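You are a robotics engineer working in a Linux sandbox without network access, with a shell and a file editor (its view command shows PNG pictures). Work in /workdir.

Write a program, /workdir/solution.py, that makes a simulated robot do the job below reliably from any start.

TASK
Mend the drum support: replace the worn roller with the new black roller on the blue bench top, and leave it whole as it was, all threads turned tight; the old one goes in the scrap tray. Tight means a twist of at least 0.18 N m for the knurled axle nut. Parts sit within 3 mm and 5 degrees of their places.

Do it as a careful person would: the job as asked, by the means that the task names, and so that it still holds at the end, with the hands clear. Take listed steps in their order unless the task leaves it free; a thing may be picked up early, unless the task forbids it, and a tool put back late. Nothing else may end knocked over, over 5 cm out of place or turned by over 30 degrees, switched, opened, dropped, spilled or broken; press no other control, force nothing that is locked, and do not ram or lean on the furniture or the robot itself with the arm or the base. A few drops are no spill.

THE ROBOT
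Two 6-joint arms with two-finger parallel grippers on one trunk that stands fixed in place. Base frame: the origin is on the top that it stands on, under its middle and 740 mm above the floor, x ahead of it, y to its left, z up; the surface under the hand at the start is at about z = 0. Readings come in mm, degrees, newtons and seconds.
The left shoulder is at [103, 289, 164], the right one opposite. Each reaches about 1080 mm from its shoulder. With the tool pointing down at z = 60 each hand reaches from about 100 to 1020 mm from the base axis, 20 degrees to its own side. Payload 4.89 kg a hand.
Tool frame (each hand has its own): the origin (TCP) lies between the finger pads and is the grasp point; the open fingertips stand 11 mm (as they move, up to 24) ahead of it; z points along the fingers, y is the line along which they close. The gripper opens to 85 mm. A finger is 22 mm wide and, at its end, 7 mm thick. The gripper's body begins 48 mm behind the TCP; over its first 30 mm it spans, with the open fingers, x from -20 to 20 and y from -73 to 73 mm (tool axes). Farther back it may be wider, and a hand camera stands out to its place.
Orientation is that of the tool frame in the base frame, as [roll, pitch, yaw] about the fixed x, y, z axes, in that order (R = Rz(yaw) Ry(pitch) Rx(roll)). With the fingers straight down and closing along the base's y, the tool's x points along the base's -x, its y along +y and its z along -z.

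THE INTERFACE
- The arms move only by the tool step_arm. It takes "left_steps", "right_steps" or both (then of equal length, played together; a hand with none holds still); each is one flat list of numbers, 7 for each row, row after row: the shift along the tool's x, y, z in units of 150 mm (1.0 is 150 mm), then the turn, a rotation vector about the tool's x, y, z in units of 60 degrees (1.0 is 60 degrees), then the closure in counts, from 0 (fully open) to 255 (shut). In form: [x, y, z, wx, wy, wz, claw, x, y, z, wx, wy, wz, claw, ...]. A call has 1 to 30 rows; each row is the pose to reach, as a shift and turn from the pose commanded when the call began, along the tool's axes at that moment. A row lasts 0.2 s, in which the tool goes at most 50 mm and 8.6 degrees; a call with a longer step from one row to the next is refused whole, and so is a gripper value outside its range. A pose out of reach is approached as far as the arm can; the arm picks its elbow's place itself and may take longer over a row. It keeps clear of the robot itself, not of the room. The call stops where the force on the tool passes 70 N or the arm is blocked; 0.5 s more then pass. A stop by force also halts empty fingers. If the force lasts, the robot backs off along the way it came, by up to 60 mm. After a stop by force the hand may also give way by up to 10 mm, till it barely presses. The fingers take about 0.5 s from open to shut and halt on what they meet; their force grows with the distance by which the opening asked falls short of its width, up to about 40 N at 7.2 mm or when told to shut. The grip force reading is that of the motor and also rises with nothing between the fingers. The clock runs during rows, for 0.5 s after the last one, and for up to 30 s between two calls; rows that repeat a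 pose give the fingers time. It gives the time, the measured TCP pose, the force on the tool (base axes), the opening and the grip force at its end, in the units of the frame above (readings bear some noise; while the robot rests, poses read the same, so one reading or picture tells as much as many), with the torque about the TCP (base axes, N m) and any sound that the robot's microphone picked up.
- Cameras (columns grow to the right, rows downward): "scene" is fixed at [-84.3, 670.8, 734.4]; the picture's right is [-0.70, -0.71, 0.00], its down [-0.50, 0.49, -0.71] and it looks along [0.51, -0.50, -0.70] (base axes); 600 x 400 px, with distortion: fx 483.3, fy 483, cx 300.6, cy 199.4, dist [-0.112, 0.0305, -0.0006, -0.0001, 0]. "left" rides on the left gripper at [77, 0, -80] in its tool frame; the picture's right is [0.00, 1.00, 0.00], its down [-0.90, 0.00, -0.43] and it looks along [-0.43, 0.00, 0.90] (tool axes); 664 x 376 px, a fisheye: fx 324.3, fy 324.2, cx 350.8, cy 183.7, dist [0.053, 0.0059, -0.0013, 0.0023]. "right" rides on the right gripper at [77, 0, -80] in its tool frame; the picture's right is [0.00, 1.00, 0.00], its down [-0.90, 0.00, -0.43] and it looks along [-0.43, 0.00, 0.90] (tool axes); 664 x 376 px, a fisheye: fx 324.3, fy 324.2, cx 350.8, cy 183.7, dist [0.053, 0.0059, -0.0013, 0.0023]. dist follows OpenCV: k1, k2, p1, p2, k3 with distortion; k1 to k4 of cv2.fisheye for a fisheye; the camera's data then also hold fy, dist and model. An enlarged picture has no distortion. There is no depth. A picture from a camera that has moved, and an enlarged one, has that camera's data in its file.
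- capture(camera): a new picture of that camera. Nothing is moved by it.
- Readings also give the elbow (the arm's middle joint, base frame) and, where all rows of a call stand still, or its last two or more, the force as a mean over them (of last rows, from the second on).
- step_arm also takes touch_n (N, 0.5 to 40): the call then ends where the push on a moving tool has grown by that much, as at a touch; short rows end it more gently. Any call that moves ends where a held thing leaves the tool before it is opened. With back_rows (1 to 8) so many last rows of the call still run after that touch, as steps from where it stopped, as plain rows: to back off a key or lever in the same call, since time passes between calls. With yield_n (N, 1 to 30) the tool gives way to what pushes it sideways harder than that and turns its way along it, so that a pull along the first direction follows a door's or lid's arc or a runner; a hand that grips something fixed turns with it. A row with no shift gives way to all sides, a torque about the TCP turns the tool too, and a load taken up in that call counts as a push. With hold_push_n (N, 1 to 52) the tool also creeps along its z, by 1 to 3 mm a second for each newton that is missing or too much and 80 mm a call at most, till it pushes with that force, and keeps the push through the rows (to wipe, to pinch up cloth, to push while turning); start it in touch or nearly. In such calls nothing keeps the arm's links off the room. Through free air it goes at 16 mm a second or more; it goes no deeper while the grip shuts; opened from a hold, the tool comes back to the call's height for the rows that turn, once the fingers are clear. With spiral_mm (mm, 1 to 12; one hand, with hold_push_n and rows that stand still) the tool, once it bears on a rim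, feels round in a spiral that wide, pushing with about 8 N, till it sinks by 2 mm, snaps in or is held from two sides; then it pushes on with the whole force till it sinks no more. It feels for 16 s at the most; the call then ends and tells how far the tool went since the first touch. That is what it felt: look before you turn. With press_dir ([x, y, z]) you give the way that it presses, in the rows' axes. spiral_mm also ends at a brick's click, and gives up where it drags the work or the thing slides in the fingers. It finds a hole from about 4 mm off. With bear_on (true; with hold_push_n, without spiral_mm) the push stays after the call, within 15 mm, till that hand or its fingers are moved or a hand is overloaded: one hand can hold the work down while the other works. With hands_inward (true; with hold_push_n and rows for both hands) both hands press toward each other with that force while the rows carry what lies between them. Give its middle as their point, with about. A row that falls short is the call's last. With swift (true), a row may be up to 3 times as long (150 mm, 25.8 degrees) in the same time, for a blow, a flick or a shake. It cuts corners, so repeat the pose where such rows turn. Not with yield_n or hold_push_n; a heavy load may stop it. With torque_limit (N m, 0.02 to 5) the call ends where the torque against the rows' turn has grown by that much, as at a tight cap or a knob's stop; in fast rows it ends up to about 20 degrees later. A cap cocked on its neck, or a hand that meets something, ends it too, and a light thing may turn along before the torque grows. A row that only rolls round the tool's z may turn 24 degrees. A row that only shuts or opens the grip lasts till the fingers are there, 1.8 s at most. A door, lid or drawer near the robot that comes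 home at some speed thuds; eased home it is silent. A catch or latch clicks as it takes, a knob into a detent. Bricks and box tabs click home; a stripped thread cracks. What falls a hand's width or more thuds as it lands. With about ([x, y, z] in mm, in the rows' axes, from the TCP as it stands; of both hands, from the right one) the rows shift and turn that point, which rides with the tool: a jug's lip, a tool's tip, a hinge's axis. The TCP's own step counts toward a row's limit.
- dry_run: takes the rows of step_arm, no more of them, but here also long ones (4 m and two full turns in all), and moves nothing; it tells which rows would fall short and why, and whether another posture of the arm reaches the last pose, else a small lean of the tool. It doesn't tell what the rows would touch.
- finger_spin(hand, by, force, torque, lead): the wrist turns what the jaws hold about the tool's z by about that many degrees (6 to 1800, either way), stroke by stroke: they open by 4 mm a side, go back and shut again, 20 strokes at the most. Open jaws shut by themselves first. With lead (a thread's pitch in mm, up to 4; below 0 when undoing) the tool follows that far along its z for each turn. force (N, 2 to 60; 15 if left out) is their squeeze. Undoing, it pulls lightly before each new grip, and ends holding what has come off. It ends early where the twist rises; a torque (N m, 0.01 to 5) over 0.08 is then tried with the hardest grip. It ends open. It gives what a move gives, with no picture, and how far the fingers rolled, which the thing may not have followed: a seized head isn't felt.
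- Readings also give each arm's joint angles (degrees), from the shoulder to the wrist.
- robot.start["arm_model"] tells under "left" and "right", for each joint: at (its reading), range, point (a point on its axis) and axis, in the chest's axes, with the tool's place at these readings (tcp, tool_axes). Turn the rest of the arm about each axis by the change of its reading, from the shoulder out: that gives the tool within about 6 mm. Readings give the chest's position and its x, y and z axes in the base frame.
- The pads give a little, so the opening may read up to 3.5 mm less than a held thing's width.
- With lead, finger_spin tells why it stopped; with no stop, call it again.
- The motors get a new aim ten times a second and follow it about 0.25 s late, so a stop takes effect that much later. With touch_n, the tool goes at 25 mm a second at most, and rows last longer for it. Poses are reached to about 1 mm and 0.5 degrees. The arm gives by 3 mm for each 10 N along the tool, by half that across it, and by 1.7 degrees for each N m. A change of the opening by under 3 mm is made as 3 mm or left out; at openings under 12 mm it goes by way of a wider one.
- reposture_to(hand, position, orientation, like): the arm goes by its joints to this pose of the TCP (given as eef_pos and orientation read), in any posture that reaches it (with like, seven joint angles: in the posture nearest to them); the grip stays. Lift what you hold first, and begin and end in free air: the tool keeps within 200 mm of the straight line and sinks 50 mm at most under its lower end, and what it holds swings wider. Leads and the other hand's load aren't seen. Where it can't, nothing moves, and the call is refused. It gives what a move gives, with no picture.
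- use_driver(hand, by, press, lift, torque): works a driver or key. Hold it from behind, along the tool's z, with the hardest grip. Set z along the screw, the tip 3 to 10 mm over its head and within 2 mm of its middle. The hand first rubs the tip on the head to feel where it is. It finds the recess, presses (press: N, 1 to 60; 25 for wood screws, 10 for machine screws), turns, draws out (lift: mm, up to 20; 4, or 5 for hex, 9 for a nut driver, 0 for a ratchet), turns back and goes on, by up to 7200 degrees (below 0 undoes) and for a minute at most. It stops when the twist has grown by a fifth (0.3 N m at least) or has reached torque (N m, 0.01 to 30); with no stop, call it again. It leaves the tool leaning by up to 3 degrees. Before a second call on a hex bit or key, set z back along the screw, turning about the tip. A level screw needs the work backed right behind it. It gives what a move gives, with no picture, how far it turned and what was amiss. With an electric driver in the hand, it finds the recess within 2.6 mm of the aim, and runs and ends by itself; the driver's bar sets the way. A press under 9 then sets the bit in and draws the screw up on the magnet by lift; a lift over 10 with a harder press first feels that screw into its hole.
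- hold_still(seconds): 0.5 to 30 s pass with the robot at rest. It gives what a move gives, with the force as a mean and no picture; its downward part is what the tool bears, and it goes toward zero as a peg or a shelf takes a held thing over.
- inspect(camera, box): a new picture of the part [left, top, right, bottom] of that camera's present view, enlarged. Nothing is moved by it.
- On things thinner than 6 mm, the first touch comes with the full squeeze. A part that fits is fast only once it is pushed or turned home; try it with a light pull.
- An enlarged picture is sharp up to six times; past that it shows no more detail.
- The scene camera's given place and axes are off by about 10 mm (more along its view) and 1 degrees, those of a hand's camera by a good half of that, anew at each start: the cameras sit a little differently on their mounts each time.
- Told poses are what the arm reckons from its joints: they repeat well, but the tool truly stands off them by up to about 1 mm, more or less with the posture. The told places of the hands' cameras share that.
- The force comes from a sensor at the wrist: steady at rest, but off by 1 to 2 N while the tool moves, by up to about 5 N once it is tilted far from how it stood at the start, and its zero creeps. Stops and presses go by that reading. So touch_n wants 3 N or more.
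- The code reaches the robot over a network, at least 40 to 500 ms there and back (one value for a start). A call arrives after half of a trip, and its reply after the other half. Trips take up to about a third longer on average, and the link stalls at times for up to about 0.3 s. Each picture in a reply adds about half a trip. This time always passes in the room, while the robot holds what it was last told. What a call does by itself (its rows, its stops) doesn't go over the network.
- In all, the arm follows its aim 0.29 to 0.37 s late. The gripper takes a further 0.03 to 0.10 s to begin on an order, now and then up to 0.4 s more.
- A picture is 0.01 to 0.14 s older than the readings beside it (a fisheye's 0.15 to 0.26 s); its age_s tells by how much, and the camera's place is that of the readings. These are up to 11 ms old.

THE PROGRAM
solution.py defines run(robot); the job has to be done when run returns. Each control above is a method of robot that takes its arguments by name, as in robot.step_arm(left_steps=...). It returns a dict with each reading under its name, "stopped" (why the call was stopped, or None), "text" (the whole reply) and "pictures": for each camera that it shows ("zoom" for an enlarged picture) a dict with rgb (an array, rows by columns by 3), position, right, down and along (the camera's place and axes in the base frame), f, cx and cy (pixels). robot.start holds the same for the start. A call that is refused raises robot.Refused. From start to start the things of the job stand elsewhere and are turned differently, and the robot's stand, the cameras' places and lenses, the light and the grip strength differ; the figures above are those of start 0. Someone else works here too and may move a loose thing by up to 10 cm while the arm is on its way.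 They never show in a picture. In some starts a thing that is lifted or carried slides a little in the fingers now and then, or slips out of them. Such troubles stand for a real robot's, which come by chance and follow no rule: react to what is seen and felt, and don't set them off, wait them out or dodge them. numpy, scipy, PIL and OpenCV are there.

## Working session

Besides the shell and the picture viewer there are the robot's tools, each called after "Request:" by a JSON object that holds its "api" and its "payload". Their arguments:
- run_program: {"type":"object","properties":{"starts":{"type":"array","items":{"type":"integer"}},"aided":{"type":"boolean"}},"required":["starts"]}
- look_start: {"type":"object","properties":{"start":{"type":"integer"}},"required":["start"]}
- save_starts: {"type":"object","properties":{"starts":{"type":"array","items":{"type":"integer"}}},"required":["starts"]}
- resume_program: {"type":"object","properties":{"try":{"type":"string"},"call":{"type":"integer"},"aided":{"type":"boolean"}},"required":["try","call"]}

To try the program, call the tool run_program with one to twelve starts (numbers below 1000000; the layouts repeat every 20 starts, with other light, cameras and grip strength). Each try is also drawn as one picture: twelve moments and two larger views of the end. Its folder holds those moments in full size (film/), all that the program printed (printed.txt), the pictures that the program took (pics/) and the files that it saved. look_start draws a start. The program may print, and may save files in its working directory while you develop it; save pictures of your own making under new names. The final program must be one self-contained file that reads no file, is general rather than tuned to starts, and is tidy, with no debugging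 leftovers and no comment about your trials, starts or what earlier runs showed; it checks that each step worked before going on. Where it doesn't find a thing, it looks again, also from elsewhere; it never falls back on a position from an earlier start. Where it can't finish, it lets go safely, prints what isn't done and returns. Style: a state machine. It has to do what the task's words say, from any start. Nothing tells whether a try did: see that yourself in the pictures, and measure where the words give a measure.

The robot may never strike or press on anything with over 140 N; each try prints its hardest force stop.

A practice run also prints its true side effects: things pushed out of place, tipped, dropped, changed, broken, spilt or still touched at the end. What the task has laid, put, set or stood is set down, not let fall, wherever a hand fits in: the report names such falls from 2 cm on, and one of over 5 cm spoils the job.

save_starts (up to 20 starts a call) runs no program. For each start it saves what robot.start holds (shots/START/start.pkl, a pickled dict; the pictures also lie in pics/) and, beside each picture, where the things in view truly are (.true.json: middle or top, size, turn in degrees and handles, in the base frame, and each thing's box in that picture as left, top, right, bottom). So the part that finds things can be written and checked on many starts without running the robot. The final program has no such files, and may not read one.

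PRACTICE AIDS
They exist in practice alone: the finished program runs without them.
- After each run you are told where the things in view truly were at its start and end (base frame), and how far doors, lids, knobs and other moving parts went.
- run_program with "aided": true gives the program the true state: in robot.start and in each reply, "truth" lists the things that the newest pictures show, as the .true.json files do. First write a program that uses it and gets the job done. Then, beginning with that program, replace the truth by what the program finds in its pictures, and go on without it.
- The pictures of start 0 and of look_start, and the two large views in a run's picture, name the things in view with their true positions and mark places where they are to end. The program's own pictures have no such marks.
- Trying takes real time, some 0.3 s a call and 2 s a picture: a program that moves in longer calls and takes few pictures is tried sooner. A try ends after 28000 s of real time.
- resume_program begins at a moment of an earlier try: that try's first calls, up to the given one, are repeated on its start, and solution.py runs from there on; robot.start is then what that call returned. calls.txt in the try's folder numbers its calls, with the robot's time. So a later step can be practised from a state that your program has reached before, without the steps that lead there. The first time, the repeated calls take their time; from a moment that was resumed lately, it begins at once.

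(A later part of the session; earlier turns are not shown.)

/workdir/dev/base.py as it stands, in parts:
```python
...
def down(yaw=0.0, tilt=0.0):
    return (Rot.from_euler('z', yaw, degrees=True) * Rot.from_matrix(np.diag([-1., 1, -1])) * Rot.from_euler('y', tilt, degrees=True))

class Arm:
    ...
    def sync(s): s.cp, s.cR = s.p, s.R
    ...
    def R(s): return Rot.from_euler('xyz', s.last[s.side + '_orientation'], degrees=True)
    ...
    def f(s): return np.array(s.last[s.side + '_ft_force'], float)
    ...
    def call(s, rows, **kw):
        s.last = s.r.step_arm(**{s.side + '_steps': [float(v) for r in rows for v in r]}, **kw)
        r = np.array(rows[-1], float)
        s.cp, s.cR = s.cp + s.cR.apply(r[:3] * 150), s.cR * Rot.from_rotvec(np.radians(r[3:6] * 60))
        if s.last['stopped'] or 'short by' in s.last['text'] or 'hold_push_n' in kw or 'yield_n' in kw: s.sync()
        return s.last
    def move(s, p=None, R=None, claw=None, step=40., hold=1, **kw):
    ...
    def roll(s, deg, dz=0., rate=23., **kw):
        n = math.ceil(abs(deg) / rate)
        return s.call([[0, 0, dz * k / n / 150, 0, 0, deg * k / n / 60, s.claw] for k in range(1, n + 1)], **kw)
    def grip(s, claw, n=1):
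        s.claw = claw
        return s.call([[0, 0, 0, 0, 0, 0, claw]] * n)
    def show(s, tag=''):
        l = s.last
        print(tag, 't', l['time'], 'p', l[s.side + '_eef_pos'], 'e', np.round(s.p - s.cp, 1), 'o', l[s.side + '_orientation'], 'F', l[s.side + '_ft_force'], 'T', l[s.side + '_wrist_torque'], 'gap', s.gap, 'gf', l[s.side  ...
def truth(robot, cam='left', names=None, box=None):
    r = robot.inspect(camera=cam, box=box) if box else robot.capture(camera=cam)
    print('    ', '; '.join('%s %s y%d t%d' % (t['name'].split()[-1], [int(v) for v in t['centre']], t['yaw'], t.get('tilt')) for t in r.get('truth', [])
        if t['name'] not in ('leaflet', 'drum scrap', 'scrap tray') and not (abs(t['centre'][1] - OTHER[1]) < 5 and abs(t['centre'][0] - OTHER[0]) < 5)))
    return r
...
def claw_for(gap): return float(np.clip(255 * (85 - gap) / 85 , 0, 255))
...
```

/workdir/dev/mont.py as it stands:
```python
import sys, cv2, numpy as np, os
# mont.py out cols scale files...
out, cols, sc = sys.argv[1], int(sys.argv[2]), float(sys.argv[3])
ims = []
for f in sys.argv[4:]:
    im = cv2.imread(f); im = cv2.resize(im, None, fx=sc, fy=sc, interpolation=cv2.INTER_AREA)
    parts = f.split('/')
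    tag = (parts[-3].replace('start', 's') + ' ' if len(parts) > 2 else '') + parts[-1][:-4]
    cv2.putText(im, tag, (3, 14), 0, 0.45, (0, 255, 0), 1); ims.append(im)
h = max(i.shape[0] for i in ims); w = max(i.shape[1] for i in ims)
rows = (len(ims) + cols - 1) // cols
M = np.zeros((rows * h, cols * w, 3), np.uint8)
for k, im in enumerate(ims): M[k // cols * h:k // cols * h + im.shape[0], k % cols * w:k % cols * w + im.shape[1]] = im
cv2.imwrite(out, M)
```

```bash
cd /workdir; cat runs/009_start0/printed.txt | cut -c1-260 | head -12
```

```text
turned t 277.5 p [251.8, 149.7, 79.8] e [-0. -0.  0.] o [-179.8, -0.2, -16.3] F [1.8, 2.7, 0.4] T [-0.23, -0.07, 0.01] gap 28.9 gf 39.6 j6 -165.3  
back t 282.8 p [251.1, 149.5, 79.5] e [-0.7 -0.2 -0.3] o [-179.6, 0.2, -46.4] F [-0.1, 0.0, 0.3] T [-0.02, -0.02, -0.01] gap 42.0 gf 0.3 j6 164.8  
     roller [251, 150, 29] y-157 t0; ring [315, 189, 5] y-29 t0; nut [251, 150, 61] y-122 t0; cap [150, 140, 9] y-90 t0; roller [339, 60, 13] y-90 t0; bracket [253, 70, 40] y-90 t0
grip t 284.4 p [251.2, 149.9, 80.0] e [-0.6  0.2  0.2] o [-179.5, 0.2, -46.5] F [0.7, 2.4, 1.3] T [0.0, -0.04, 0.0] gap 28.9 gf 39.9 j6 164.8  
turned t 289.2 p [250.6, 150.4, 79.3] e [0. 0. 0.] o [179.9, 0.1, 148.5] F [0.2, 0.7, 0.9] T [-0.01, 0.03, -0.12] gap 28.9 gf 39.7 j6 -0.6 stopped in row 19 (left hand): the torque grew by the amount asked; the commanded pose is now the me 
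     roller [250, 150, 29] y-157 t0; ring [315, 189, 5] y-29 t0; nut [250, 150, 60] y74 t0; cap [150, 140, 9] y-90 t0; roller [339, 60, 13] y-90 t0; bracket [253, 70, 40] y-90 t0
+4 t 291.2 p [250.7, 150.4, 79.3] e [0.1 0.  0. ] o [179.9, 0.1, 145.8] F [0.0, 0.2, 0.5] T [-0.02, 0.01, 0.16] gap 28.9 gf 39.6 j6 -3.3  
+4 t 292.6 p [250.7, 150.4, 79.3] e [0.1 0.  0. ] o [179.9, 0.1, 141.6] F [0.1, -0.4, 0.3] T [0.02, 0.02, 0.22] gap 28.9 gf 39.4 j6 -7.5  
+4 t 294.1 p [250.7, 150.4, 79.3] e [0.1 0.  0. ] o [179.8, 0.1, 137.7] F [0.2, -0.4, 0.4] T [0.03, 0.01, 0.22] gap 28.9 gf 39.7 j6 -11.4  
+4 t 295.6 p [250.7, 150.5, 79.3] e [0.1 0.1 0. ] o [179.8, 0.1, 133.7] F [-0.2, -0.2, 0.3] T [-0.01, -0.03, 0.24] gap 28.9 gf 39.2 j6 -15.4  
     roller [250, 150, 29] y-157 t0; ring [315, 189, 5] y-29 t0; nut [250, 150, 60] y59 t0; cap [150, 140, 9] y-90 t0; roller [339, 60, 13] y-90 t0; bracket [253, 70, 40] y-90 t0
+4 t 297.5 p [250.7, 150.5, 79.3] e [0.1 0.1 0. ] o [179.8, 0.1, 130.3] F [0.4, -0.4, 0.4] T [-0.02, -0.03, 0.4] gap 29.3 gf 39.4 j6 -18.8  
```

```bash
cd /workdir/dev; cat > e9.py <<'EOF'
def run(robot):
    L = Arm(robot, 'left'); L.last = robot.hold_still(seconds=0.5); L.sync()
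    A = np.array([250.8, 150.3, 0])
    up = lambda z, P=A: P + [0, 0, z]
    D = down(0)
    HB = [250, 150, 450, 350]
    PR, PC = np.array([315., 189, 0]), np.array([150., 140, 0])
    L.grip(claw_for(46)); L.move(up(135)); L.roll(L.j6 - 31); L.move(up(135), D)
    L.move(up(135, PR), down(90), claw=claw_for(46)); L.move(up(25.5, PR)); L.grip(255); L.grip(claw_for(46)); L.move(up(25.5, PR), D);  L.grip(255); L.show('ring')
    L.move(up(135, PR), D); L.move(up(135), D);  L.move(up(110), D); truth(robot, box=HB)
    for off in ([0, 0], [0.8, 0], [-0.8, 0], [0, 1], [0, -1], [1.6, 0], [-1.6, 0]):
        P = A + [*off, 0]
        L.move(up(110, P), D)
        L.move(up(95, P), D, touch_n=5, step=3); L.show('ring %s' % off)
    P = A + [0, 2.5, 0]
    L.move(up(110, P), D); L.move(up(95, P), D, touch_n=5, step=3); L.show('ring 2.5')
    t0 = time.time()
    L.call([[0, 0, 0, 0, 0, 0, 255]] * 2, hold_push_n=8, spiral_mm=4); L.show('spiral'); print(time.time() - t0); truth(robot)
    L.move(L.cp + [0, 0, 20], step=5); L.move(up(135), D); L.move(up(135, PR), D); L.move(up(30, PR), D); L.move(up(20, PR), D, touch_n=3, step=2); L.grip(claw_for(46)); L.move(up(135, PR), D)
    L.move(up(135, PC), D, claw=claw_for(36)); L.move(up(27, PC), D); L.grip(255); L.show('cap')
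    L.move(up(135, PC), D); L.move(up(135), D);  L.move(up(112), D); truth(robot, box=HB)
    L.move(up(93), D, touch_n=4, step=2); L.show('cap on'); truth(robot)
    for i in range(7):
        L.call([[0, 0, 1 / 150, 0, 0, 0, 255]] * 3); L.show('push')
        if L.f[2] > 25: break
    truth(robot)
    L.move(L.cp + [0, 0, 3]); L.show('relax')
    L.grip(claw_for(36)); L.show('open'); L.move(up(135), D); truth(robot, box=[270, 120, 430, 280])
EOF
cat base.py e9.py > ../solution.py; tail -1 ../runs/009_start0/calls.txt
```

```text
178 312.0 s capture
```

Request:
{"api": "resume_program", "payload": {"try": "009_start0", "call": 178, "aided": true}}

```text
start 0: the program ran to its end; ended at 412 s after 61 calls; force stops 1, the hardest at 70 N; side effects: none; picture: runs/010_start0/film.png
truly, at the start (base frame, mm): black roller middle [327.0, 314.0, 13.0], turned -157.0 degrees; keeper ring middle [252.0, 150.0, 48.0], turned -90.0 degrees; black roller middle [252.0, -10.0, 29.0], turned -90.0 degrees; keeper ring middle [252.0, -10.0, 48.0], turned -90.0 degrees; knurled axle nut middle [252.0, 150.0, 60.0], turned -90.0 degrees; fluff cap middle [252.0, 150.0, 79.0], turned -90.0 degrees; knurled axle nut middle [252.0, -10.0, 60.0], turned -90.0 degrees; fluff cap middle [252.0, -10.0, 79.0], turned -90.0 degrees; worn roller middle [252.0, 150.0, 29.0], turned -90.0 degrees; drum scrap top [158.0, -222.0, 4.0], turned -60.0 degrees; leaflet middle [510.0, 183.0, 133.0], turned -89.0 degrees
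truly, at the end (base frame, mm): black roller middle [247.0, 150.0, 29.0], turned -156.0 degrees; keeper ring middle [320.0, 189.0, 5.0], turned -16.0 degrees; black roller middle [251.0, -10.0, 29.0], turned -88.0 degrees; keeper ring middle [251.0, -10.0, 48.0], turned -88.0 degrees; knurled axle nut middle [246.0, 150.0, 60.0], turned 58.0 degrees; fluff cap middle [382.0, 139.0, 9.0], turned -92.0 degrees; knurled axle nut middle [251.0, -10.0, 60.0], turned -88.0 degrees; fluff cap middle [251.0, -10.0, 79.0], turned -88.0 degrees; worn roller middle [339.0, 60.0, 13.0], turned -90.0 degrees; drum scrap top [158.0, -222.0, 4.0], turned -60.0 degrees; drum support bracket middle [250.0, 70.0, 40.0], turned -88.0 degrees; leaflet middle [510.0, 183.0, 133.0], turned -89.0 degrees; scrap tray middle [158.0, -222.0, 14.0], turned -60.0 degrees
, 70, 40] y-88 t0
cap on t 396.0 p [250.7, 150.5, 106.6] e [0. 0. 0.] o [-179.9, -0.1, -179.6] F [0.3, -0.2, 1.2] T [0.0, -0.01, -0.01] gap 18.1 gf 39.9 j6 31.1 stopped in row 5 (left hand): the force on the tool changed by as much as was asked; the commanded p stops so far: 1, the hardest at 70 N
     roller [247, 150, 29] y-156 t0; ring [320, 189, 5] y-16 t0; nut [246, 150, 60] y58 t0; cap [251, 151, 88] y-90 t0; roller [339, 60, 13] y-90 t0; bracket [250, 70, 40] y-88 t0
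push t 397.9 p [250.8, 150.5, 106.6] e [0.1 0.  1. ] o [-179.9, -0.1, -179.6] F [-0.1, 0.1, 3.4] T [0.01, 0.04, -0.02] gap 18.1 gf 39.4 j6 31.1  stops so far: 1, the hardest at 70 N
push t 399.4 p [250.9, 150.3, 106.5] e [ 0.2 -0.2  1.9] o [-179.9, -0.1, -179.6] F [-0.6, 0.6, 6.2] T [-0.02, 0.05, -0.01] gap 18.1 gf 39.8 j6 31.1  stops so far: 1, the hardest at 70 N
push t 400.9 p [251.1, 150.1, 106.5] e [ 0.4 -0.4  2.9] o [-179.9, -0.1, -179.6] F [-1.2, 0.7, 8.9] T [0.01, 0.04, -0.02] gap 18.1 gf 39.6 j6 31.1  stops so far: 1, the hardest at 70 N
push t 402.4 p [251.2, 150.1, 106.5] e [ 0.5 -0.4  3.9] o [-179.8, 0.0, -179.6] F [-0.3, -0.5, 11.2] T [0.0, 0.04, -0.01] gap 18.1 gf 40.1 j6 31.0  stops so far: 1, the hardest at 70 N
push t 403.9 p [251.4, 150.2, 106.5] e [ 0.7 -0.3  4.9] o [-179.8, 0.0, -179.6] F [-0.5, 0.0, 14.1] T [-0.02, 0.1, -0.01] gap 18.1 gf 39.4 j6 31.0  stops so far: 1, the hardest at 70 N
push t 405.4 p [252.0, 150.3, 106.1] e [ 1.3 -0.2  5.5] o [-179.8, 0.0, -179.6] F [0.0, 0.3, 15.9] T [0.01, 0.11, -0.02] gap 18.1 gf 39.8 j6 30.9  stops so far: 1, the hardest at 70 N
push t 406.9 p [252.3, 149.8, 105.9] e [ 1.6 -0.7  6.3] o [-179.9, 0.1, -179.6] F [1.2, 1.6, 16.0] T [0.02, 0.05, -0.01] gap 18.1 gf 40.5 j6 31.1  stops so far: 1, the hardest at 70 N
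     roller [247, 150, 29] y-156 t0; ring [320, 189, 5] y-16 t0; nut [246, 150, 60] y58 t0; cap [252, 150, 87] y-90 t3; roller [339, 60, 13] y-90 t0; bracket [250, 70, 40] y-88 t0
relax t 408.6 p [251.8, 149.8, 106.1] e [ 1.1 -0.7  3.5] o [-179.8, 0.2, -179.6] F [2.7, -0.5, 8.8] T [0.01, -0.03, -0.01] gap 18.1 gf 39.5 j6 31.1  stops so far: 1, the hardest at 70 N
open t 410.7 p [251.6, 149.8, 106.3] e [ 0.9 -0.7  3.7] o [-179.8, 0.2, -179.6] F [-0.3, 0.1, 0.5] T [-0.03, -0.04, -0.01] gap 35.9 gf 0.0 j6 31.2  stops so far: 1, the hardest at 70 N
     roller [247, 150, 29] y-156 t0; ring [320, 189, 5] y-16 t0; nut [246, 150, 60] y58 t0; cap [382, 139, 9] y-92 t0; roller [339, 60, 13] y-90 t0; bracket [250, 70, 40] y-88 t0
```

```bash
cd /workdir; cat runs/010_start0/printed.txt | cut -c1-330 | head -14 | sed 's/the force on the tool changed by as much as was asked; the commanded/TOUCH/'
```

```text
ring t 333.9 p [314.6, 189.1, 24.6] e [-0.4  0.1 -0.9] o [-179.9, 0.2, 180.0] F [0.0, -0.6, 0.5] T [0.05, -0.03, 0.0] gap 31.9 gf 39.6 j6 19.2  stops so far: 1, the hardest at 70 N
     roller [247, 150, 29] y-156 t0; ring [256, 151, 88] y-29 t0; nut [246, 150, 60] y58 t0; cap [150, 140, 9] y-90 t0; roller [339, 60, 13] y-90 t0; bracket [250, 70, 40] y-88 t0
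ring [0, 0] t 341.6 p [250.4, 150.5, 103.7] e [0. 0. 0.] o [-179.9, 0.2, 180.0] F [0.3, -0.2, 0.9] T [0.01, 0.0, 0.0] gap 31.9 gf 39.4 j6 30.8 stopped in row 4 (left hand): TOUCH p stops so far: 1, the hardest at 70 N
ring [0.8, 0] t 344.5 p [251.2, 150.4, 102.9] e [0. 0. 0.] o [-179.9, 0.2, 180.0] F [-0.1, -0.2, -0.2] T [0.01, -0.02, 0.0] gap 31.9 gf 39.4 j6 30.7 stopped in row 5 (left hand): TOUCH p stops so far: 1, the hardest at 70 N
ring [-0.8, 0] t 347.6 p [250.4, 150.1, 102.3] e [0. 0. 0.] o [179.8, -0.2, -180.0] F [0.0, -0.1, 0.0] T [-0.01, -0.01, 0.0] gap 31.9 gf 39.5 j6 30.9 stopped in row 5 (left hand): TOUCH p stops so far: 1, the hardest at 70 N
ring [0, 1] t 350.9 p [250.8, 151.1, 102.0] e [0. 0. 0.] o [-179.9, 0.2, 180.0] F [0.6, -0.2, 1.0] T [-0.01, -0.01, 0.0] gap 31.9 gf 39.6 j6 30.6 stopped in row 5 (left hand): TOUCH p stops so far: 1, the hardest at 70 N
ring [0, -1] t 354.0 p [251.4, 149.1, 101.9] e [0. 0. 0.] o [179.8, -0.2, 180.0] F [0.6, -0.1, 1.1] T [-0.02, -0.01, 0.0] gap 31.9 gf 39.3 j6 31.0 stopped in row 5 (left hand): TOUCH p stops so far: 1, the hardest at 70 N
ring [1.6, 0] t 357.1 p [251.6, 150.4, 101.5] e [0. 0. 0.] o [-179.9, 0.1, -180.0] F [0.5, -0.2, 0.9] T [0.0, -0.01, -0.01] gap 31.9 gf 39.5 j6 30.6 stopped in row 5 (left hand): TOUCH p stops so far: 1, the hardest at 70 N
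ring [-1.6, 0] t 360.2 p [249.7, 150.7, 101.9] e [0. 0. 0.] o [-179.9, 0.2, -180.0] F [0.9, 0.2, 0.7] T [-0.08, -0.01, -0.01] gap 31.9 gf 39.4 j6 30.8 stopped in row 5 (left hand): TOUCH p stops so far: 1, the hardest at 70 N
ring 2.5 t 363.2 p [250.9, 152.5, 101.4] e [0. 0. 0.] o [-179.9, -0.6, -180.0] F [1.4, -0.3, 1.3] T [0.0, 0.03, 0.0] gap 31.9 gf 39.9 j6 30.1 stopped in row 5 (left hand): TOUCH p stops so far: 1, the hardest at 70 N
spiral t 372.6 p [252.5, 155.5, 94.5] e [0. 0. 0.] o [-179.9, 0.0, -179.6] F [1.1, -0.1, 0.4] T [0.0, -0.01, 0.0] gap 31.9 gf 39.4 j6 30.1 stopped in row 2 (left hand): it sank and bears again, or is held from two sides; the commanded pose the left tool went since the first touch: [1.7, 3.0, -7.0] | stops so far: 1, the hardest 
18.66778016090393
     roller [247, 150, 29] y-156 t0; ring [259, 156, 75] y-34 t45; nut [246, 150, 60] y58 t0; cap [150, 140, 9] y-90 t0; roller [339, 60, 13] y-90 t0; bracket [250, 70, 40] y-88 t0
cap t 389.2 p [149.6, 140.0, 27.0] e [-0.4  0.   0. ] o [-179.9, -0.1, -179.6] F [0.2, 0.0, 0.5] T [-0.01, 0.02, 0.0] gap 18.1 gf 40.1 j6 45.4  stops so far: 1, the hardest at 70 N
```

```bash
cd /workdir; sed -n 179,192p runs/010_start0/calls.txt | cut -c1-150; ls runs/010_start0/film | head -20;  python3 dev/mont.py tmp/m.png 3 0.6 $(ls runs/010_start0/pics/*zoom.png | tail -3)
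```

```text
179 313.4 s hold_still
180 314.6 s step_arm
181 316.2 s step_arm
182 317.9 s step_arm
183 319.2 s step_arm
184 322.7 s step_arm
185 324.7 s step_arm
186 326.6 s step_arm
187 328.4 s step_arm
188 331.9 s step_arm
189 333.9 s step_arm
190 335.6 s step_arm
191 337.1 s step_arm
192 338.4 s step_arm
00_270s.png
01_289s.png
02_289s.png
03_305s.png
04_323s.png
05_340s.png
06_340s.png
07_358s.png
08_378s.png
09_398s.png
10_398s.png
11_412s.png
```

View /workdir/tmp/m.png

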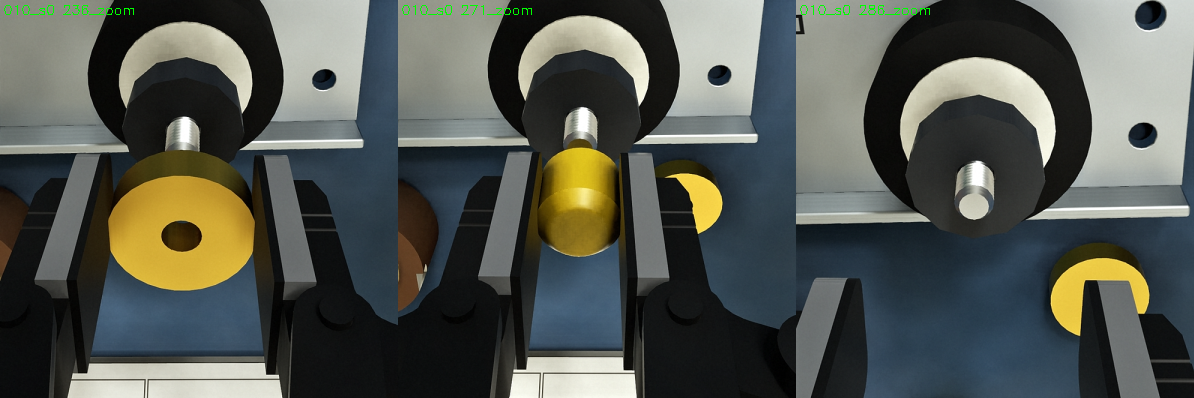

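```bash
cd /workdir/dev; python3 - <<'EOF'
import json
T={}
for i in range(20):
    t=json.load(open(f'../shots/{i}/pics/000_scene.true.json'))['things']
    w=[x for x in t if x['name']=='worn roller'][0]['centre']
    import pickle
    s=pickle.load(open(f'../shots/{i}/start.pkl','rb'))
    p=s['pictures']['left']; print(i, p['rgb'].shape, p['f'],p['cx'],p['cy'],p['dist'], end=' | ')
    p=s['pictures']['right']; print(p['f'],p['cx'],p['cy'], s['arm_model']['left']['point'][0], s['arm_model']['right']['point'][0])
EOF
cat > e10.py <<'EOF'
def run(robot):
    L = Arm(robot, 'left'); R = Arm(robot, 'right')
    A = np.array([t for t in robot.start['truth'] if t['name'] == 'worn roller'][0]['centre']); A[2] = 0
    up = lambda z, P=A: P + [0, 0, z]
    D = down(0)
    pic = robot.start['pictures']['left']
    def look(h, v=0):
        f, cx, cy = pic['f'], pic['cx'], pic['cy']
        box = [max(0, cx - h * f), max(0, cy + (v - h) * f), min(664, cx + h * f), min(376, cy + (v + h) * f)]
        r = robot.inspect(camera='left', box=[int(b) for b in box]); print(r['text'], {k: r['pictures']['zoom'][k] for k in ('f', 'cx', 'cy')})
    R.move([R.p[0], R.p[1], 400], D); R.move([380, -300, 400], D); R.show()
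    L.last = R.last
    L.move([L.p[0], L.p[1], 400], D)
    L.move([360, 230, 380], down(0, 25)); L.show(); look(0.85); robot.capture(camera='left')
    L.move([330, -30, 380], down(0, 10)); L.show(); look(0.85); robot.capture(camera='left')
    L.move(up(220), D); look(0.5)
    L.move(up(135), D); look(0.4)
    L.move(up(135), down(80)); look(0.4)
    L.move(up(135), D)
    L.move(up(135), down(-100)); look(0.4)
    L.move(up(135), D)
    P = up(120)
    L.move(P); L.show('fine')
    for i in range(4):
        L.move(L.cp + (P - L.p), hold=0); L.show('fine')
EOF
cat base.py e10.py > ../solution.py
```

```text
0 (376, 664, 3) 324.3 350.8 183.7 [ 0.053   0.0059 -0.0013  0.0023] | 324.3 350.8 183.7 [60.0, 420.0, 0.0] [60.0, -420.0, 0.0]
1 (376, 664, 3) 324.3 350.8 183.7 [ 0.053   0.0059 -0.0013  0.0023] | 324.3 350.8 183.7 [60.0, 420.0, 0.0] [60.0, -420.0, 0.0]
2 (376, 664, 3) 324.3 350.8 183.7 [ 0.053   0.0059 -0.0013  0.0023] | 324.3 350.8 183.7 [60.0, 420.0, 0.0] [60.0, -420.0, 0.0]
3 (376, 664, 3) 324.3 350.8 183.7 [ 0.053   0.0059 -0.0013  0.0023] | 324.3 350.8 183.7 [60.0, 420.0, 0.0] [60.0, -420.0, 0.0]
4 (376, 664, 3) 324.3 350.8 183.7 [ 0.053   0.0059 -0.0013  0.0023] | 324.3 350.8 183.7 [60.0, 420.0, 0.0] [60.0, -420.0, 0.0]
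5 (376, 664, 3) 324.3 350.8 183.7 [ 0.053   0.0059 -0.0013  0.0023] | 324.3 350.8 183.7 [60.0, 420.0, 0.0] [60.0, -420.0, 0.0]
6 (376, 664, 3) 324.3 350.8 183.7 [ 0.053   0.0059 -0.0013  0.0023] | 324.3 350.8 183.7 [60.0, 420.0, 0.0] [60.0, -420.0, 0.0]
7 (376, 664, 3) 324.3 350.8 183.7 [ 0.053   0.0059 -0.0013  0.0023] | 324.3 350.8 183.7 [60.0, 420.0, 0.0] [60.0, -420.0, 0.0]
8 (376, 664, 3) 324.3 350.8 183.7 [ 0.053   0.0059 -0.0013  0.0023] | 324.3 350.8 183.7 [60.0, 420.0, 0.0] [60.0, -420.0, 0.0]
9 (376, 664, 3) 324.3 350.8 183.7 [ 0.053   0.0059 -0.0013  0.0023] | 324.3 350.8 183.7 [60.0, 420.0, 0.0] [60.0, -420.0, 0.0]
10 (376, 664, 3) 324.3 350.8 183.7 [ 0.053   0.0059 -0.0013  0.0023] | 324.3 350.8 183.7 [60.0, 420.0, 0.0] [60.0, -420.0, 0.0]
11 (376, 664, 3) 324.3 350.8 183.7 [ 0.053   0.0059 -0.0013  0.0023] | 324.3 350.8 183.7 [60.0, 420.0, 0.0] [60.0, -420.0, 0.0]
12 (376, 664, 3) 324.3 350.8 183.7 [ 0.053   0.0059 -0.0013  0.0023] | 324.3 350.8 183.7 [60.0, 420.0, 0.0] [60.0, -420.0, 0.0]
13 (376, 664, 3) 324.3 350.8 183.7 [ 0.053   0.0059 -0.0013  0.0023] | 324.3 350.8 183.7 [60.0, 420.0, 0.0] [60.0, -420.0, 0.0]
14 (376, 664, 3) 324.3 350.8 183.7 [ 0.053   0.0059 -0.0013  0.0023] | 324.3 350.8 183.7 [60.0, 420.0, 0.0] [60.0, -420.0, 0.0]
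15 (376, 664, 3) 324.3 350.8 183.7 [ 0.053   0.0059 -0.0013  0.0023] | 324.3 350.8 183.7 [60.0, 420.0, 0.0] [60.0, -420.0, 0.0]
16 (376, 664, 3) 324.3 350.8 183.7 [ 0.053   0.0059 -0.0013  0.0023] | 324.3 350.8 183.7 [60.0, 420.0, 0.0] [60.0, -420.0, 0.0]
17 (376, 664, 3) 324.3 350.8 183.7 [ 0.053   0.0059 -0.0013  0.0023] | 324.3 350.8 183.7 [60.0, 420.0, 0.0] [60.0, -420.0, 0.0]
18 (376, 664, 3) 324.3 350.8 183.7 [ 0.053   0.0059 -0.0013  0.0023] | 324.3 350.8 183.7 [60.0, 420.0, 0.0] [60.0, -420.0, 0.0]
19 (376, 664, 3) 324.3 350.8 183.7 [ 0.053   0.0059 -0.0013  0.0023] | 324.3 350.8 183.7 [60.0, 420.0, 0.0] [60.0, -420.0, 0.0]
```

Request:
{"api": "run_program", "payload": {"starts": [1,7,12,16], "aided": true}}

```text
start 1: the program ran to its end; ended at 39 s after 24 calls; force stops 0; side effects: none; picture: runs/011_start1/film.png
truly, at the start (base frame, mm): black roller middle [228.0, 384.0, 13.0], turned -165.0 degrees; keeper ring middle [252.0, 150.0, 48.0], turned -90.0 degrees; black roller middle [252.0, -10.0, 29.0], turned -90.0 degrees; keeper ring middle [252.0, -10.0, 48.0], turned -90.0 degrees; knurled axle nut middle [252.0, 150.0, 60.0], turned -90.0 degrees; fluff cap middle [252.0, 150.0, 79.0], turned -90.0 degrees; knurled axle nut middle [252.0, -10.0, 60.0], turned -90.0 degrees; fluff cap middle [252.0, -10.0, 79.0], turned -90.0 degrees; worn roller middle [252.0, 150.0, 29.0], turned -90.0 degrees; drum scrap top [349.0, -211.0, 4.0], turned -62.0 degrees; leaflet middle [456.0, 131.0, 133.0], turned -75.0 degrees; scrap tray middle [349.0, -211.0, 14.0], turned -62.0 degrees
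truly, at the end (base frame, mm): black roller middle [228.0, 384.0, 13.0], turned -165.0 degrees; keeper ring middle [252.0, 150.0, 48.0], turned -90.0 degrees; black roller middle [252.0, -10.0, 29.0], turned -90.0 degrees; keeper ring middle [252.0, -10.0, 48.0], turned -90.0 degrees; knurled axle nut middle [252.0, 150.0, 60.0], turned -90.0 degrees; fluff cap middle [252.0, 150.0, 79.0], turned -90.0 degrees; knurled axle nut middle [252.0, -10.0, 60.0], turned -90.0 degrees; fluff cap middle [252.0, -10.0, 79.0], turned -90.0 degrees; worn roller middle [252.0, 150.0, 29.0], turned -90.0 degrees; drum scrap top [349.0, -211.0, 4.0], turned -62.0 degrees; drum support bracket middle [254.0, 70.0, 40.0], turned -90.0 degrees; leaflet middle [456.0, 131.0, 133.0], turned -75.0 degrees; scrap tray middle [349.0, -211.0, 14.0], turned -62.0 degrees
 t 4.4 p [379.7, -299.8, 399.2] e [-0.3  0.2 -0.8] o [179.9, 0.1, -180.0] F [-0.1, -0.2, 0.5] T [0.06, -0.01, 0.01] gap 85.2 gf 0.0 j6 -2.6  
 t 8.3 p [359.6, 230.1, 380.1] e [-0.4  0.1  0.1] o [179.7, -24.8, 180.0] F [-0.2, -0.2, -0.8] T [0.07, 0.03, -0.04] gap 85.2 gf 0.0 j6 7.2  
0.84 times; it has an f, cx and cy of its own {'f': 271.5, 'cx': 332.4, 'cy': 325.2}
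 t 11.7 p [329.7, -30.0, 379.6] e [-0.3  0.  -0.4] o [-180.0, -10.2, 179.8] F [-0.2, 0.1, 0.4] T [-0.01, -0.02, 0.0] gap 85.2 gf 0.1 j6 40.4  
0.84 times; it has an f, cx and cy of its own {'f': 271.5, 'cx': 332.4, 'cy': 325.2}
1.76 times; it has an f, cx and cy of its own {'f': 570.3, 'cx': 333.8, 'cy': 333.6}
2.32 times; it has an f, cx and cy of its own {'f': 752.9, 'cx': 332.7, 'cy': 333.9}
2.32 times; it has an f, cx and cy of its own {'f': 752.9, 'cx': 332.7, 'cy': 333.9}
2.32 times; it has an f, cx and cy of its own {'f': 752.9, 'cx': 332.7, 'cy': 333.9}
fine t 34.1 p [251.6, 149.9, 119.7] e [-0.4 -0.1 -0.3] o [179.9, 0.1, -180.0] F [-0.2, 0.3, 0.6] T [-0.04, -0.04, 0.01] gap 85.2 gf 0.1 j6 30.9  
fine t 35.3 p [252.6, 150.1, 119.9] e [ 0.2  0.  -0.4] o [179.9, 0.1, -180.0] F [-0.3, 0.6, 0.7] T [-0.09, -0.04, 0.01] gap 85.2 gf 0.0 j6 30.7  
fine t 36.4 p [251.6, 149.6, 119.8] e [-0.2 -0.4 -0.6] o [179.9, 0.2, -180.0] F [-0.1, 0.4, 0.6] T [-0.05, 0.0, 0.01] gap 85.2 gf 0.1 j6 30.9  
fine t 37.6 p [252.5, 150.2, 120.9] e [ 0.3 -0.2  0.3] o [179.9, 0.2, -180.0] F [-0.7, 0.4, 0.6] T [-0.06, -0.08, -0.01] gap 85.2 gf 0.1 j6 30.7  
fine t 38.7 p [251.6, 149.8, 119.6] e [-0.1 -0.4 -0.1] o [179.9, 0.1, -180.0] F [-0.1, -0.1, 0.4] T [0.02, 0.0, 0.0] gap 85.2 gf 0.0 j6 30.9

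start 7: the program ran to its end; ended at 41 s after 24 calls; force stops 0; side effects: none; picture: runs/011_start7/film.png
truly, at the start (base frame, mm): black roller middle [283.0, 141.0, 13.0], turned 24.0 degrees; keeper ring middle [252.0, 0.0, 48.0], turned -90.0 degrees; black roller middle [252.0, -160.0, 29.0], turned -90.0 degrees; keeper ring middle [252.0, -160.0, 48.0], turned -90.0 degrees; knurled axle nut middle [252.0, 0.0, 60.0], turned -90.0 degrees; fluff cap middle [252.0, 0.0, 79.0], turned -90.0 degrees; knurled axle nut middle [252.0, -160.0, 60.0], turned -90.0 degrees; fluff cap middle [252.0, -160.0, 79.0], turned -90.0 degrees; worn roller middle [252.0, 0.0, 29.0], turned -90.0 degrees; drum scrap top [235.0, -360.0, 4.0], turned -78.0 degrees; leaflet middle [498.0, 16.0, 133.0], turned -78.0 degrees
truly, at the end (base frame, mm): black roller middle [283.0, 141.0, 13.0], turned 24.0 degrees; keeper ring middle [252.0, 0.0, 48.0], turned -90.0 degrees; black roller middle [252.0, -160.0, 29.0], turned -90.0 degrees; keeper ring middle [252.0, -160.0, 48.0], turned -90.0 degrees; knurled axle nut middle [252.0, 0.0, 60.0], turned -90.0 degrees; fluff cap middle [252.0, 0.0, 79.0], turned -90.0 degrees; knurled axle nut middle [252.0, -160.0, 60.0], turned -90.0 degrees; fluff cap middle [252.0, -160.0, 79.0], turned -90.0 degrees; worn roller middle [252.0, 0.0, 29.0], turned -90.0 degrees; drum scrap top [235.0, -360.0, 4.0], turned -78.0 degrees; drum support bracket middle [254.0, -80.0, 40.0], turned -90.0 degrees; leaflet middle [498.0, 16.0, 133.0], turned -78.0 degrees; scrap tray middle [235.0, -360.0, 14.0], turned -78.0 degrees
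 t 4.4 p [380.4, -300.0, 400.0] e [0.4 0.  0. ] o [-180.0, 0.0, -179.9] F [0.2, -0.5, 1.0] T [0.07, 0.02, -0.01] gap 85.0 gf 0.1 j6 -2.6  head pan, tilt: [-9.7, 57.1]
 t 8.6 p [360.1, 229.4, 379.9] e [ 0.1 -0.6 -0.1] o [-179.8, -25.0, 179.8] F [0.7, -0.1, -0.4] T [0.01, 0.07, -0.02] gap 85.0 gf 0.0 j6 6.9  head pan, tilt: [-9.7, 57.1]
0.84 times; it has an f, cx and cy of its own {'f': 271.5, 'cx': 332.4, 'cy': 325.2}
 t 12.3 p [329.9, -29.9, 379.7] e [-0.1  0.1 -0.3] o [179.8, -10.0, 179.9] F [-0.1, 0.5, 0.6] T [-0.07, -0.05, -0.01] gap 85.0 gf 0.1 j6 40.6  head pan, tilt: [-9.7, 57.1]
0.84 times; it has an f, cx and cy of its own {'f': 271.5, 'cx': 332.4, 'cy': 325.2}
1.76 times; it has an f, cx and cy of its own {'f': 570.3, 'cx': 333.8, 'cy': 333.6}
2.32 times; it has an f, cx and cy of its own {'f': 752.9, 'cx': 332.7, 'cy': 333.9}
2.32 times; it has an f, cx and cy of its own {'f': 752.9, 'cx': 332.7, 'cy': 333.9}
2.32 times; it has an f, cx and cy of its own {'f': 752.9, 'cx': 332.7, 'cy': 333.9}
fine t 35.6 p [252.0, -0.4, 120.0] e [ 0.  -0.4  0. ] o [-179.8, 0.0, 179.9] F [-0.4, 0.1, 0.6] T [-0.03, -0.06, -0.02] gap 85.0 gf 0.0 j6 48.4  head pan, tilt: [-9.7, 57.1]
fine t 36.8 p [252.0, -0.4, 120.1] e [ 0.  -0.8  0.1] o [-179.8, 0.0, 179.9] F [-0.1, 0.1, 0.8] T [-0.03, -0.03, -0.02] gap 85.0 gf 0.1 j6 48.4  head pan, tilt: [-9.7, 57.1]
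fine t 38.0 p [252.4, 0.6, 119.9] e [ 0.4 -0.2  0. ] o [-179.8, 0.0, 179.8] F [-0.5, 0.3, 0.0] T [-0.05, -0.08, -0.01] gap 85.0 gf 0.1 j6 48.3  head pan, tilt: [-9.7, 57.1]
fine t 39.2 p [252.0, -0.4, 119.7] e [ 0.4 -0.6 -0.3] o [-179.8, 0.0, 179.9] F [-0.3, 0.2, 0.0] T [-0.03, -0.06, -0.01] gap 85.0 gf 0.0 j6 48.4  head pan, tilt: [-9.7, 57.1]
fine t 40.4 p [251.2, 0.8, 120.1] e [-0.4  0.2 -0.2] o [-179.8, 0.0, 179.9] F [0.0, 0.3, -0.3] T [-0.05, -0.02, -0.01] gap 85.0 gf 0.0 j6 48.3  head pan, tilt: [-9.7, 57.1]

start 12: the program ran to its end; ended at 33 s after 24 calls; force stops 0; side effects: none; picture: runs/011_start12/film.png
truly, at the start (base frame, mm): black roller middle [266.0, 319.0, 13.0], turned -52.0 degrees; keeper ring middle [202.0, 150.0, 48.0], turned -90.0 degrees; black roller middle [202.0, -10.0, 29.0], turned -90.0 degrees; keeper ring middle [202.0, -10.0, 48.0], turned -90.0 degrees; knurled axle nut middle [202.0, 150.0, 60.0], turned -90.0 degrees; fluff cap middle [202.0, 150.0, 79.0], turned -90.0 degrees; knurled axle nut middle [202.0, -10.0, 60.0], turned -90.0 degrees; fluff cap middle [202.0, -10.0, 79.0], turned -90.0 degrees; worn roller middle [202.0, 150.0, 29.0], turned -90.0 degrees; drum scrap top [104.0, -205.0, 4.0], turned -80.0 degrees; leaflet middle [437.0, 16.0, 133.0], turned -104.0 degrees; drum support bracket middle [204.0, 70.0, 40.0], turned -90.0 degrees
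truly, at the end (base frame, mm): black roller middle [266.0, 319.0, 13.0], turned -52.0 degrees; keeper ring middle [202.0, 150.0, 48.0], turned -90.0 degrees; black roller middle [202.0, -10.0, 29.0], turned -90.0 degrees; keeper ring middle [202.0, -10.0, 48.0], turned -90.0 degrees; knurled axle nut middle [202.0, 150.0, 60.0], turned -90.0 degrees; fluff cap middle [202.0, 150.0, 79.0], turned -90.0 degrees; knurled axle nut middle [202.0, -10.0, 60.0], turned -90.0 degrees; fluff cap middle [202.0, -10.0, 79.0], turned -90.0 degrees; worn roller middle [202.0, 150.0, 29.0], turned -90.0 degrees; drum scrap top [104.0, -205.0, 4.0], turned -80.0 degrees; drum support bracket middle [204.0, 70.0, 40.0], turned -90.0 degrees; leaflet middle [437.0, 16.0, 133.0], turned -104.0 degrees; scrap tray middle [104.0, -205.0, 14.0], turned -80.0 degrees
 t 3.9 p [379.3, -299.6, 400.2] e [-0.7  0.4  0.2] o [-180.0, 0.0, -180.0] F [0.4, 1.0, 0.2] T [-0.15, 0.09, 0.0] gap 85.2 gf 0.1 j6 -2.4  
 t 7.2 p [360.3, 230.4, 380.0] e [0.3 0.4 0. ] o [179.9, -24.7, 179.9] F [1.6, -0.7, -0.3] T [0.1, 0.23, -0.04] gap 85.2 gf 0.0 j6 7.0  
0.84 times; it has an f, cx and cy of its own {'f': 271.5, 'cx': 332.4, 'cy': 325.2}
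 t 9.8 p [329.8, -29.8, 380.4] e [-0.2  0.2  0.4] o [179.9, -10.0, 179.8] F [0.9, -0.3, -0.2] T [0.03, 0.15, -0.02] gap 85.2 gf 0.0 j6 40.6  
0.84 times; it has an f, cx and cy of its own {'f': 271.5, 'cx': 332.4, 'cy': 325.2}
1.76 times; it has an f, cx and cy of its own {'f': 570.3, 'cx': 333.8, 'cy': 333.6}
2.32 times; it has an f, cx and cy of its own {'f': 752.9, 'cx': 332.7, 'cy': 333.9}
2.32 times; it has an f, cx and cy of its own {'f': 752.9, 'cx': 332.7, 'cy': 333.9}
2.32 times; it has an f, cx and cy of its own {'f': 752.9, 'cx': 332.7, 'cy': 333.9}
fine t 29.0 p [201.9, 149.7, 120.1] e [-0.1 -0.3  0.1] o [179.9, 0.1, 179.9] F [0.4, -0.3, 0.6] T [0.02, 0.06, 0.0] gap 85.2 gf 0.0 j6 36.2  
fine t 29.9 p [202.4, 150.4, 120.2] e [0.3 0.1 0.3] o [179.9, 0.1, 179.9] F [0.5, -0.1, 0.5] T [0.01, 0.07, 0.0] gap 85.2 gf 0.0 j6 36.0  
fine t 30.9 p [201.8, 149.7, 120.1] e [ 0.1 -0.2  0.4] o [179.9, 0.1, 179.9] F [0.2, -0.1, 0.5] T [0.0, 0.03, 0.0] gap 85.2 gf 0.0 j6 36.2  
fine t 31.9 p [201.8, 149.7, 120.1] e [-0.1 -0.5  0.5] o [179.9, 0.1, 179.9] F [0.2, 0.0, 0.7] T [-0.01, 0.04, 0.01] gap 85.2 gf 0.1 j6 36.2  
fine t 32.8 p [202.4, 150.5, 119.9] e [ 0.3 -0.   0.4] o [179.9, 0.1, 179.9] F [-0.2, 0.2, 0.4] T [-0.05, -0.02, 0.0] gap 85.2 gf 0.0 j6 36.0

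start 16: the program ran to its end; ended at 41 s after 24 calls; force stops 0; side effects: none; picture: runs/011_start16/film.png
truly, at the start (base frame, mm): black roller middle [328.0, 322.0, 13.0], turned 2.0 degrees; keeper ring middle [352.0, 150.0, 48.0], turned -90.0 degrees; black roller middle [352.0, -10.0, 29.0], turned -90.0 degrees; keeper ring middle [352.0, -10.0, 48.0], turned -90.0 degrees; knurled axle nut middle [352.0, 150.0, 60.0], turned -90.0 degrees; fluff cap middle [352.0, 150.0, 79.0], turned -90.0 degrees; knurled axle nut middle [352.0, -10.0, 60.0], turned -90.0 degrees; fluff cap middle [352.0, -10.0, 79.0], turned -90.0 degrees; worn roller middle [352.0, 150.0, 29.0], turned -90.0 degrees; drum scrap top [379.0, -173.0, 4.0], turned -68.0 degrees; leaflet middle [616.0, 38.0, 133.0], turned -89.0 degrees; scrap tray middle [379.0, -173.0, 14.0], turned -68.0 degrees; drum support bracket middle [354.0, 70.0, 40.0], turned -90.0 degrees
truly, at the end (base frame, mm): black roller middle [328.0, 322.0, 13.0], turned 2.0 degrees; keeper ring middle [352.0, 150.0, 48.0], turned -90.0 degrees; black roller middle [352.0, -10.0, 29.0], turned -90.0 degrees; keeper ring middle [352.0, -10.0, 48.0], turned -90.0 degrees; knurled axle nut middle [352.0, 150.0, 60.0], turned -90.0 degrees; fluff cap middle [352.0, 150.0, 79.0], turned -90.0 degrees; knurled axle nut middle [352.0, -10.0, 60.0], turned -90.0 degrees; fluff cap middle [352.0, -10.0, 79.0], turned -90.0 degrees; worn roller middle [352.0, 150.0, 29.0], turned -90.0 degrees; drum scrap top [379.0, -173.0, 4.0], turned -68.0 degrees; drum support bracket middle [354.0, 70.0, 40.0], turned -90.0 degrees; leaflet middle [616.0, 38.0, 133.0], turned -89.0 degrees; scrap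 tray middle [379.0, -173.0, 14.0], turned -68.0 degrees
 t 4.2 p [379.7, -299.6, 399.8] e [-0.3  0.4 -0.2] o [179.9, 0.1, 180.0] F [0.4, 0.9, -0.7] T [-0.14, 0.07, 0.02] gap 85.3 gf 0.0 j6 -2.5  
 t 8.7 p [359.8, 230.0, 380.2] e [-0.2  0.   0.2] o [180.0, -24.8, 179.8] F [0.4, 1.7, 0.9] T [-0.22, 0.03, 0.1] gap 85.3 gf 0.0 j6 6.9  
0.84 times; it has an f, cx and cy of its own {'f': 271.5, 'cx': 332.4, 'cy': 325.2}
 t 12.5 p [329.5, -29.9, 380.2] e [-0.5  0.1  0.2] o [-180.0, -10.1, 179.8] F [0.1, 1.3, 0.2] T [-0.17, 0.02, 0.03] gap 85.3 gf 0.2 j6 40.4  
0.84 times; it has an f, cx and cy of its own {'f': 271.5, 'cx': 332.4, 'cy': 325.2}
1.76 times; it has an f, cx and cy of its own {'f': 570.3, 'cx': 333.8, 'cy': 333.6}
2.32 times; it has an f, cx and cy of its own {'f': 752.9, 'cx': 332.7, 'cy': 333.9}
2.32 times; it has an f, cx and cy of its own {'f': 752.9, 'cx': 332.7, 'cy': 333.9}
2.32 times; it has an f, cx and cy of its own {'f': 752.9, 'cx': 332.7, 'cy': 333.9}
fine t 36.4 p [352.1, 150.4, 120.2] e [0.1 0.4 0.2] o [180.0, 0.2, -179.9] F [-0.5, 0.5, 0.6] T [-0.07, -0.04, 0.01] gap 85.3 gf 0.1 j6 23.2  
fine t 37.6 p [352.0, 150.4, 120.2] e [0.1 0.8 0.4] o [180.0, 0.2, -179.9] F [-0.3, 0.8, 0.5] T [-0.11, -0.01, 0.0] gap 85.3 gf 0.0 j6 23.2  
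fine t 38.8 p [351.6, 148.9, 119.3] e [-0.3 -0.3 -0.3] o [179.9, 0.2, -179.9] F [0.1, 0.8, 0.5] T [-0.1, 0.05, 0.0] gap 85.3 gf 0.1 j6 23.5  
fine t 40.0 p [352.1, 150.6, 120.1] e [-0.2  0.3 -0.2] o [180.0, 0.2, -179.9] F [-0.5, 0.0, 0.9] T [0.01, -0.05, 0.0] gap 85.3 gf 0.0 j6 23.2  
fine t 41.2 p [352.0, 150.6, 120.1] e [-0.2  0.9 -0.1] o [180.0, 0.2, -179.9] F [-0.1, -0.2, 0.7] T [0.03, 0.0, 0.0] gap 85.3 gf 0.2 j6 23.2
```

```bash
cd /workdir; ls runs; for d in runs/01[1-4]*; do grep fine $d/printed.txt | cut -c1-90; done
```

```text
002_start0
003_start0
004_start0
005_start1
006_start0
007_start0
008_start0
009_start0
010_start0
011_start1
011_start12
011_start16
011_start7
fine t 34.1 p [251.6, 149.9, 119.7] e [-0.4 -0.1 -0.3] o [179.9, 0.1, -180.0] F [-0.2, 0.3
fine t 35.3 p [252.6, 150.1, 119.9] e [ 0.2  0.  -0.4] o [179.9, 0.1, -180.0] F [-0.3, 0.6
fine t 36.4 p [251.6, 149.6, 119.8] e [-0.2 -0.4 -0.6] o [179.9, 0.2, -180.0] F [-0.1, 0.4
fine t 37.6 p [252.5, 150.2, 120.9] e [ 0.3 -0.2  0.3] o [179.9, 0.2, -180.0] F [-0.7, 0.4
fine t 38.7 p [251.6, 149.8, 119.6] e [-0.1 -0.4 -0.1] o [179.9, 0.1, -180.0] F [-0.1, -0.
fine t 29.0 p [201.9, 149.7, 120.1] e [-0.1 -0.3  0.1] o [179.9, 0.1, 179.9] F [0.4, -0.3,
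fine t 29.9 p [202.4, 150.4, 120.2] e [0.3 0.1 0.3] o [179.9, 0.1, 179.9] F [0.5, -0.1, 0.
fine t 30.9 p [201.8, 149.7, 120.1] e [ 0.1 -0.2  0.4] o [179.9, 0.1, 179.9] F [0.2, -0.1,
fine t 31.9 p [201.8, 149.7, 120.1] e [-0.1 -0.5  0.5] o [179.9, 0.1, 179.9] F [0.2, 0.0, 
fine t 32.8 p [202.4, 150.5, 119.9] e [ 0.3 -0.   0.4] o [179.9, 0.1, 179.9] F [-0.2, 0.2,
fine t 36.4 p [352.1, 150.4, 120.2] e [0.1 0.4 0.2] o [180.0, 0.2, -179.9] F [-0.5, 0.5, 0
fine t 37.6 p [352.0, 150.4, 120.2] e [0.1 0.8 0.4] o [180.0, 0.2, -179.9] F [-0.3, 0.8, 0
fine t 38.8 p [351.6, 148.9, 119.3] e [-0.3 -0.3 -0.3] o [179.9, 0.2, -179.9] F [0.1, 0.8,
fine t 40.0 p [352.1, 150.6, 120.1] e [-0.2  0.3 -0.2] o [180.0, 0.2, -179.9] F [-0.5, 0.0
fine t 41.2 p [352.0, 150.6, 120.1] e [-0.2  0.9 -0.1] o [180.0, 0.2, -179.9] F [-0.1, -0.
fine t 35.6 p [252.0, -0.4, 120.0] e [ 0.  -0.4  0. ] o [-179.8, 0.0, 179.9] F [-0.4, 0.1,
fine t 36.8 p [252.0, -0.4, 120.1] e [ 0.  -0.8  0.1] o [-179.8, 0.0, 179.9] F [-0.1, 0.1,
fine t 38.0 p [252.4, 0.6, 119.9] e [ 0.4 -0.2  0. ] o [-179.8, 0.0, 179.8] F [-0.5, 0.3, 
fine t 39.2 p [252.0, -0.4, 119.7] e [ 0.4 -0.6 -0.3] o [-179.8, 0.0, 179.9] F [-0.3, 0.2,
fine t 40.4 p [251.2, 0.8, 120.1] e [-0.4  0.2 -0.2] o [-179.8, 0.0, 179.9] F [0.0, 0.3, -
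```

```bash
cd /workdir; ls runs/011_start1/pics | grep png | tr '\n' ' '; F=""; for s in 1 7 12 16; do F="$F $(ls runs/011_start$s/pics/*zoom.png | sed -n '1p;2p;3p;4p')"; done; python3 dev/mont.py tmp/m.png 4 0.7 $F
```

```text
000_left.png 000_right.png 000_scene.png 006_zoom.png 007_left.png 010_zoom.png 011_left.png 013_zoom.png 016_zoom.png 018_zoom.png 022_zoom.png 
```

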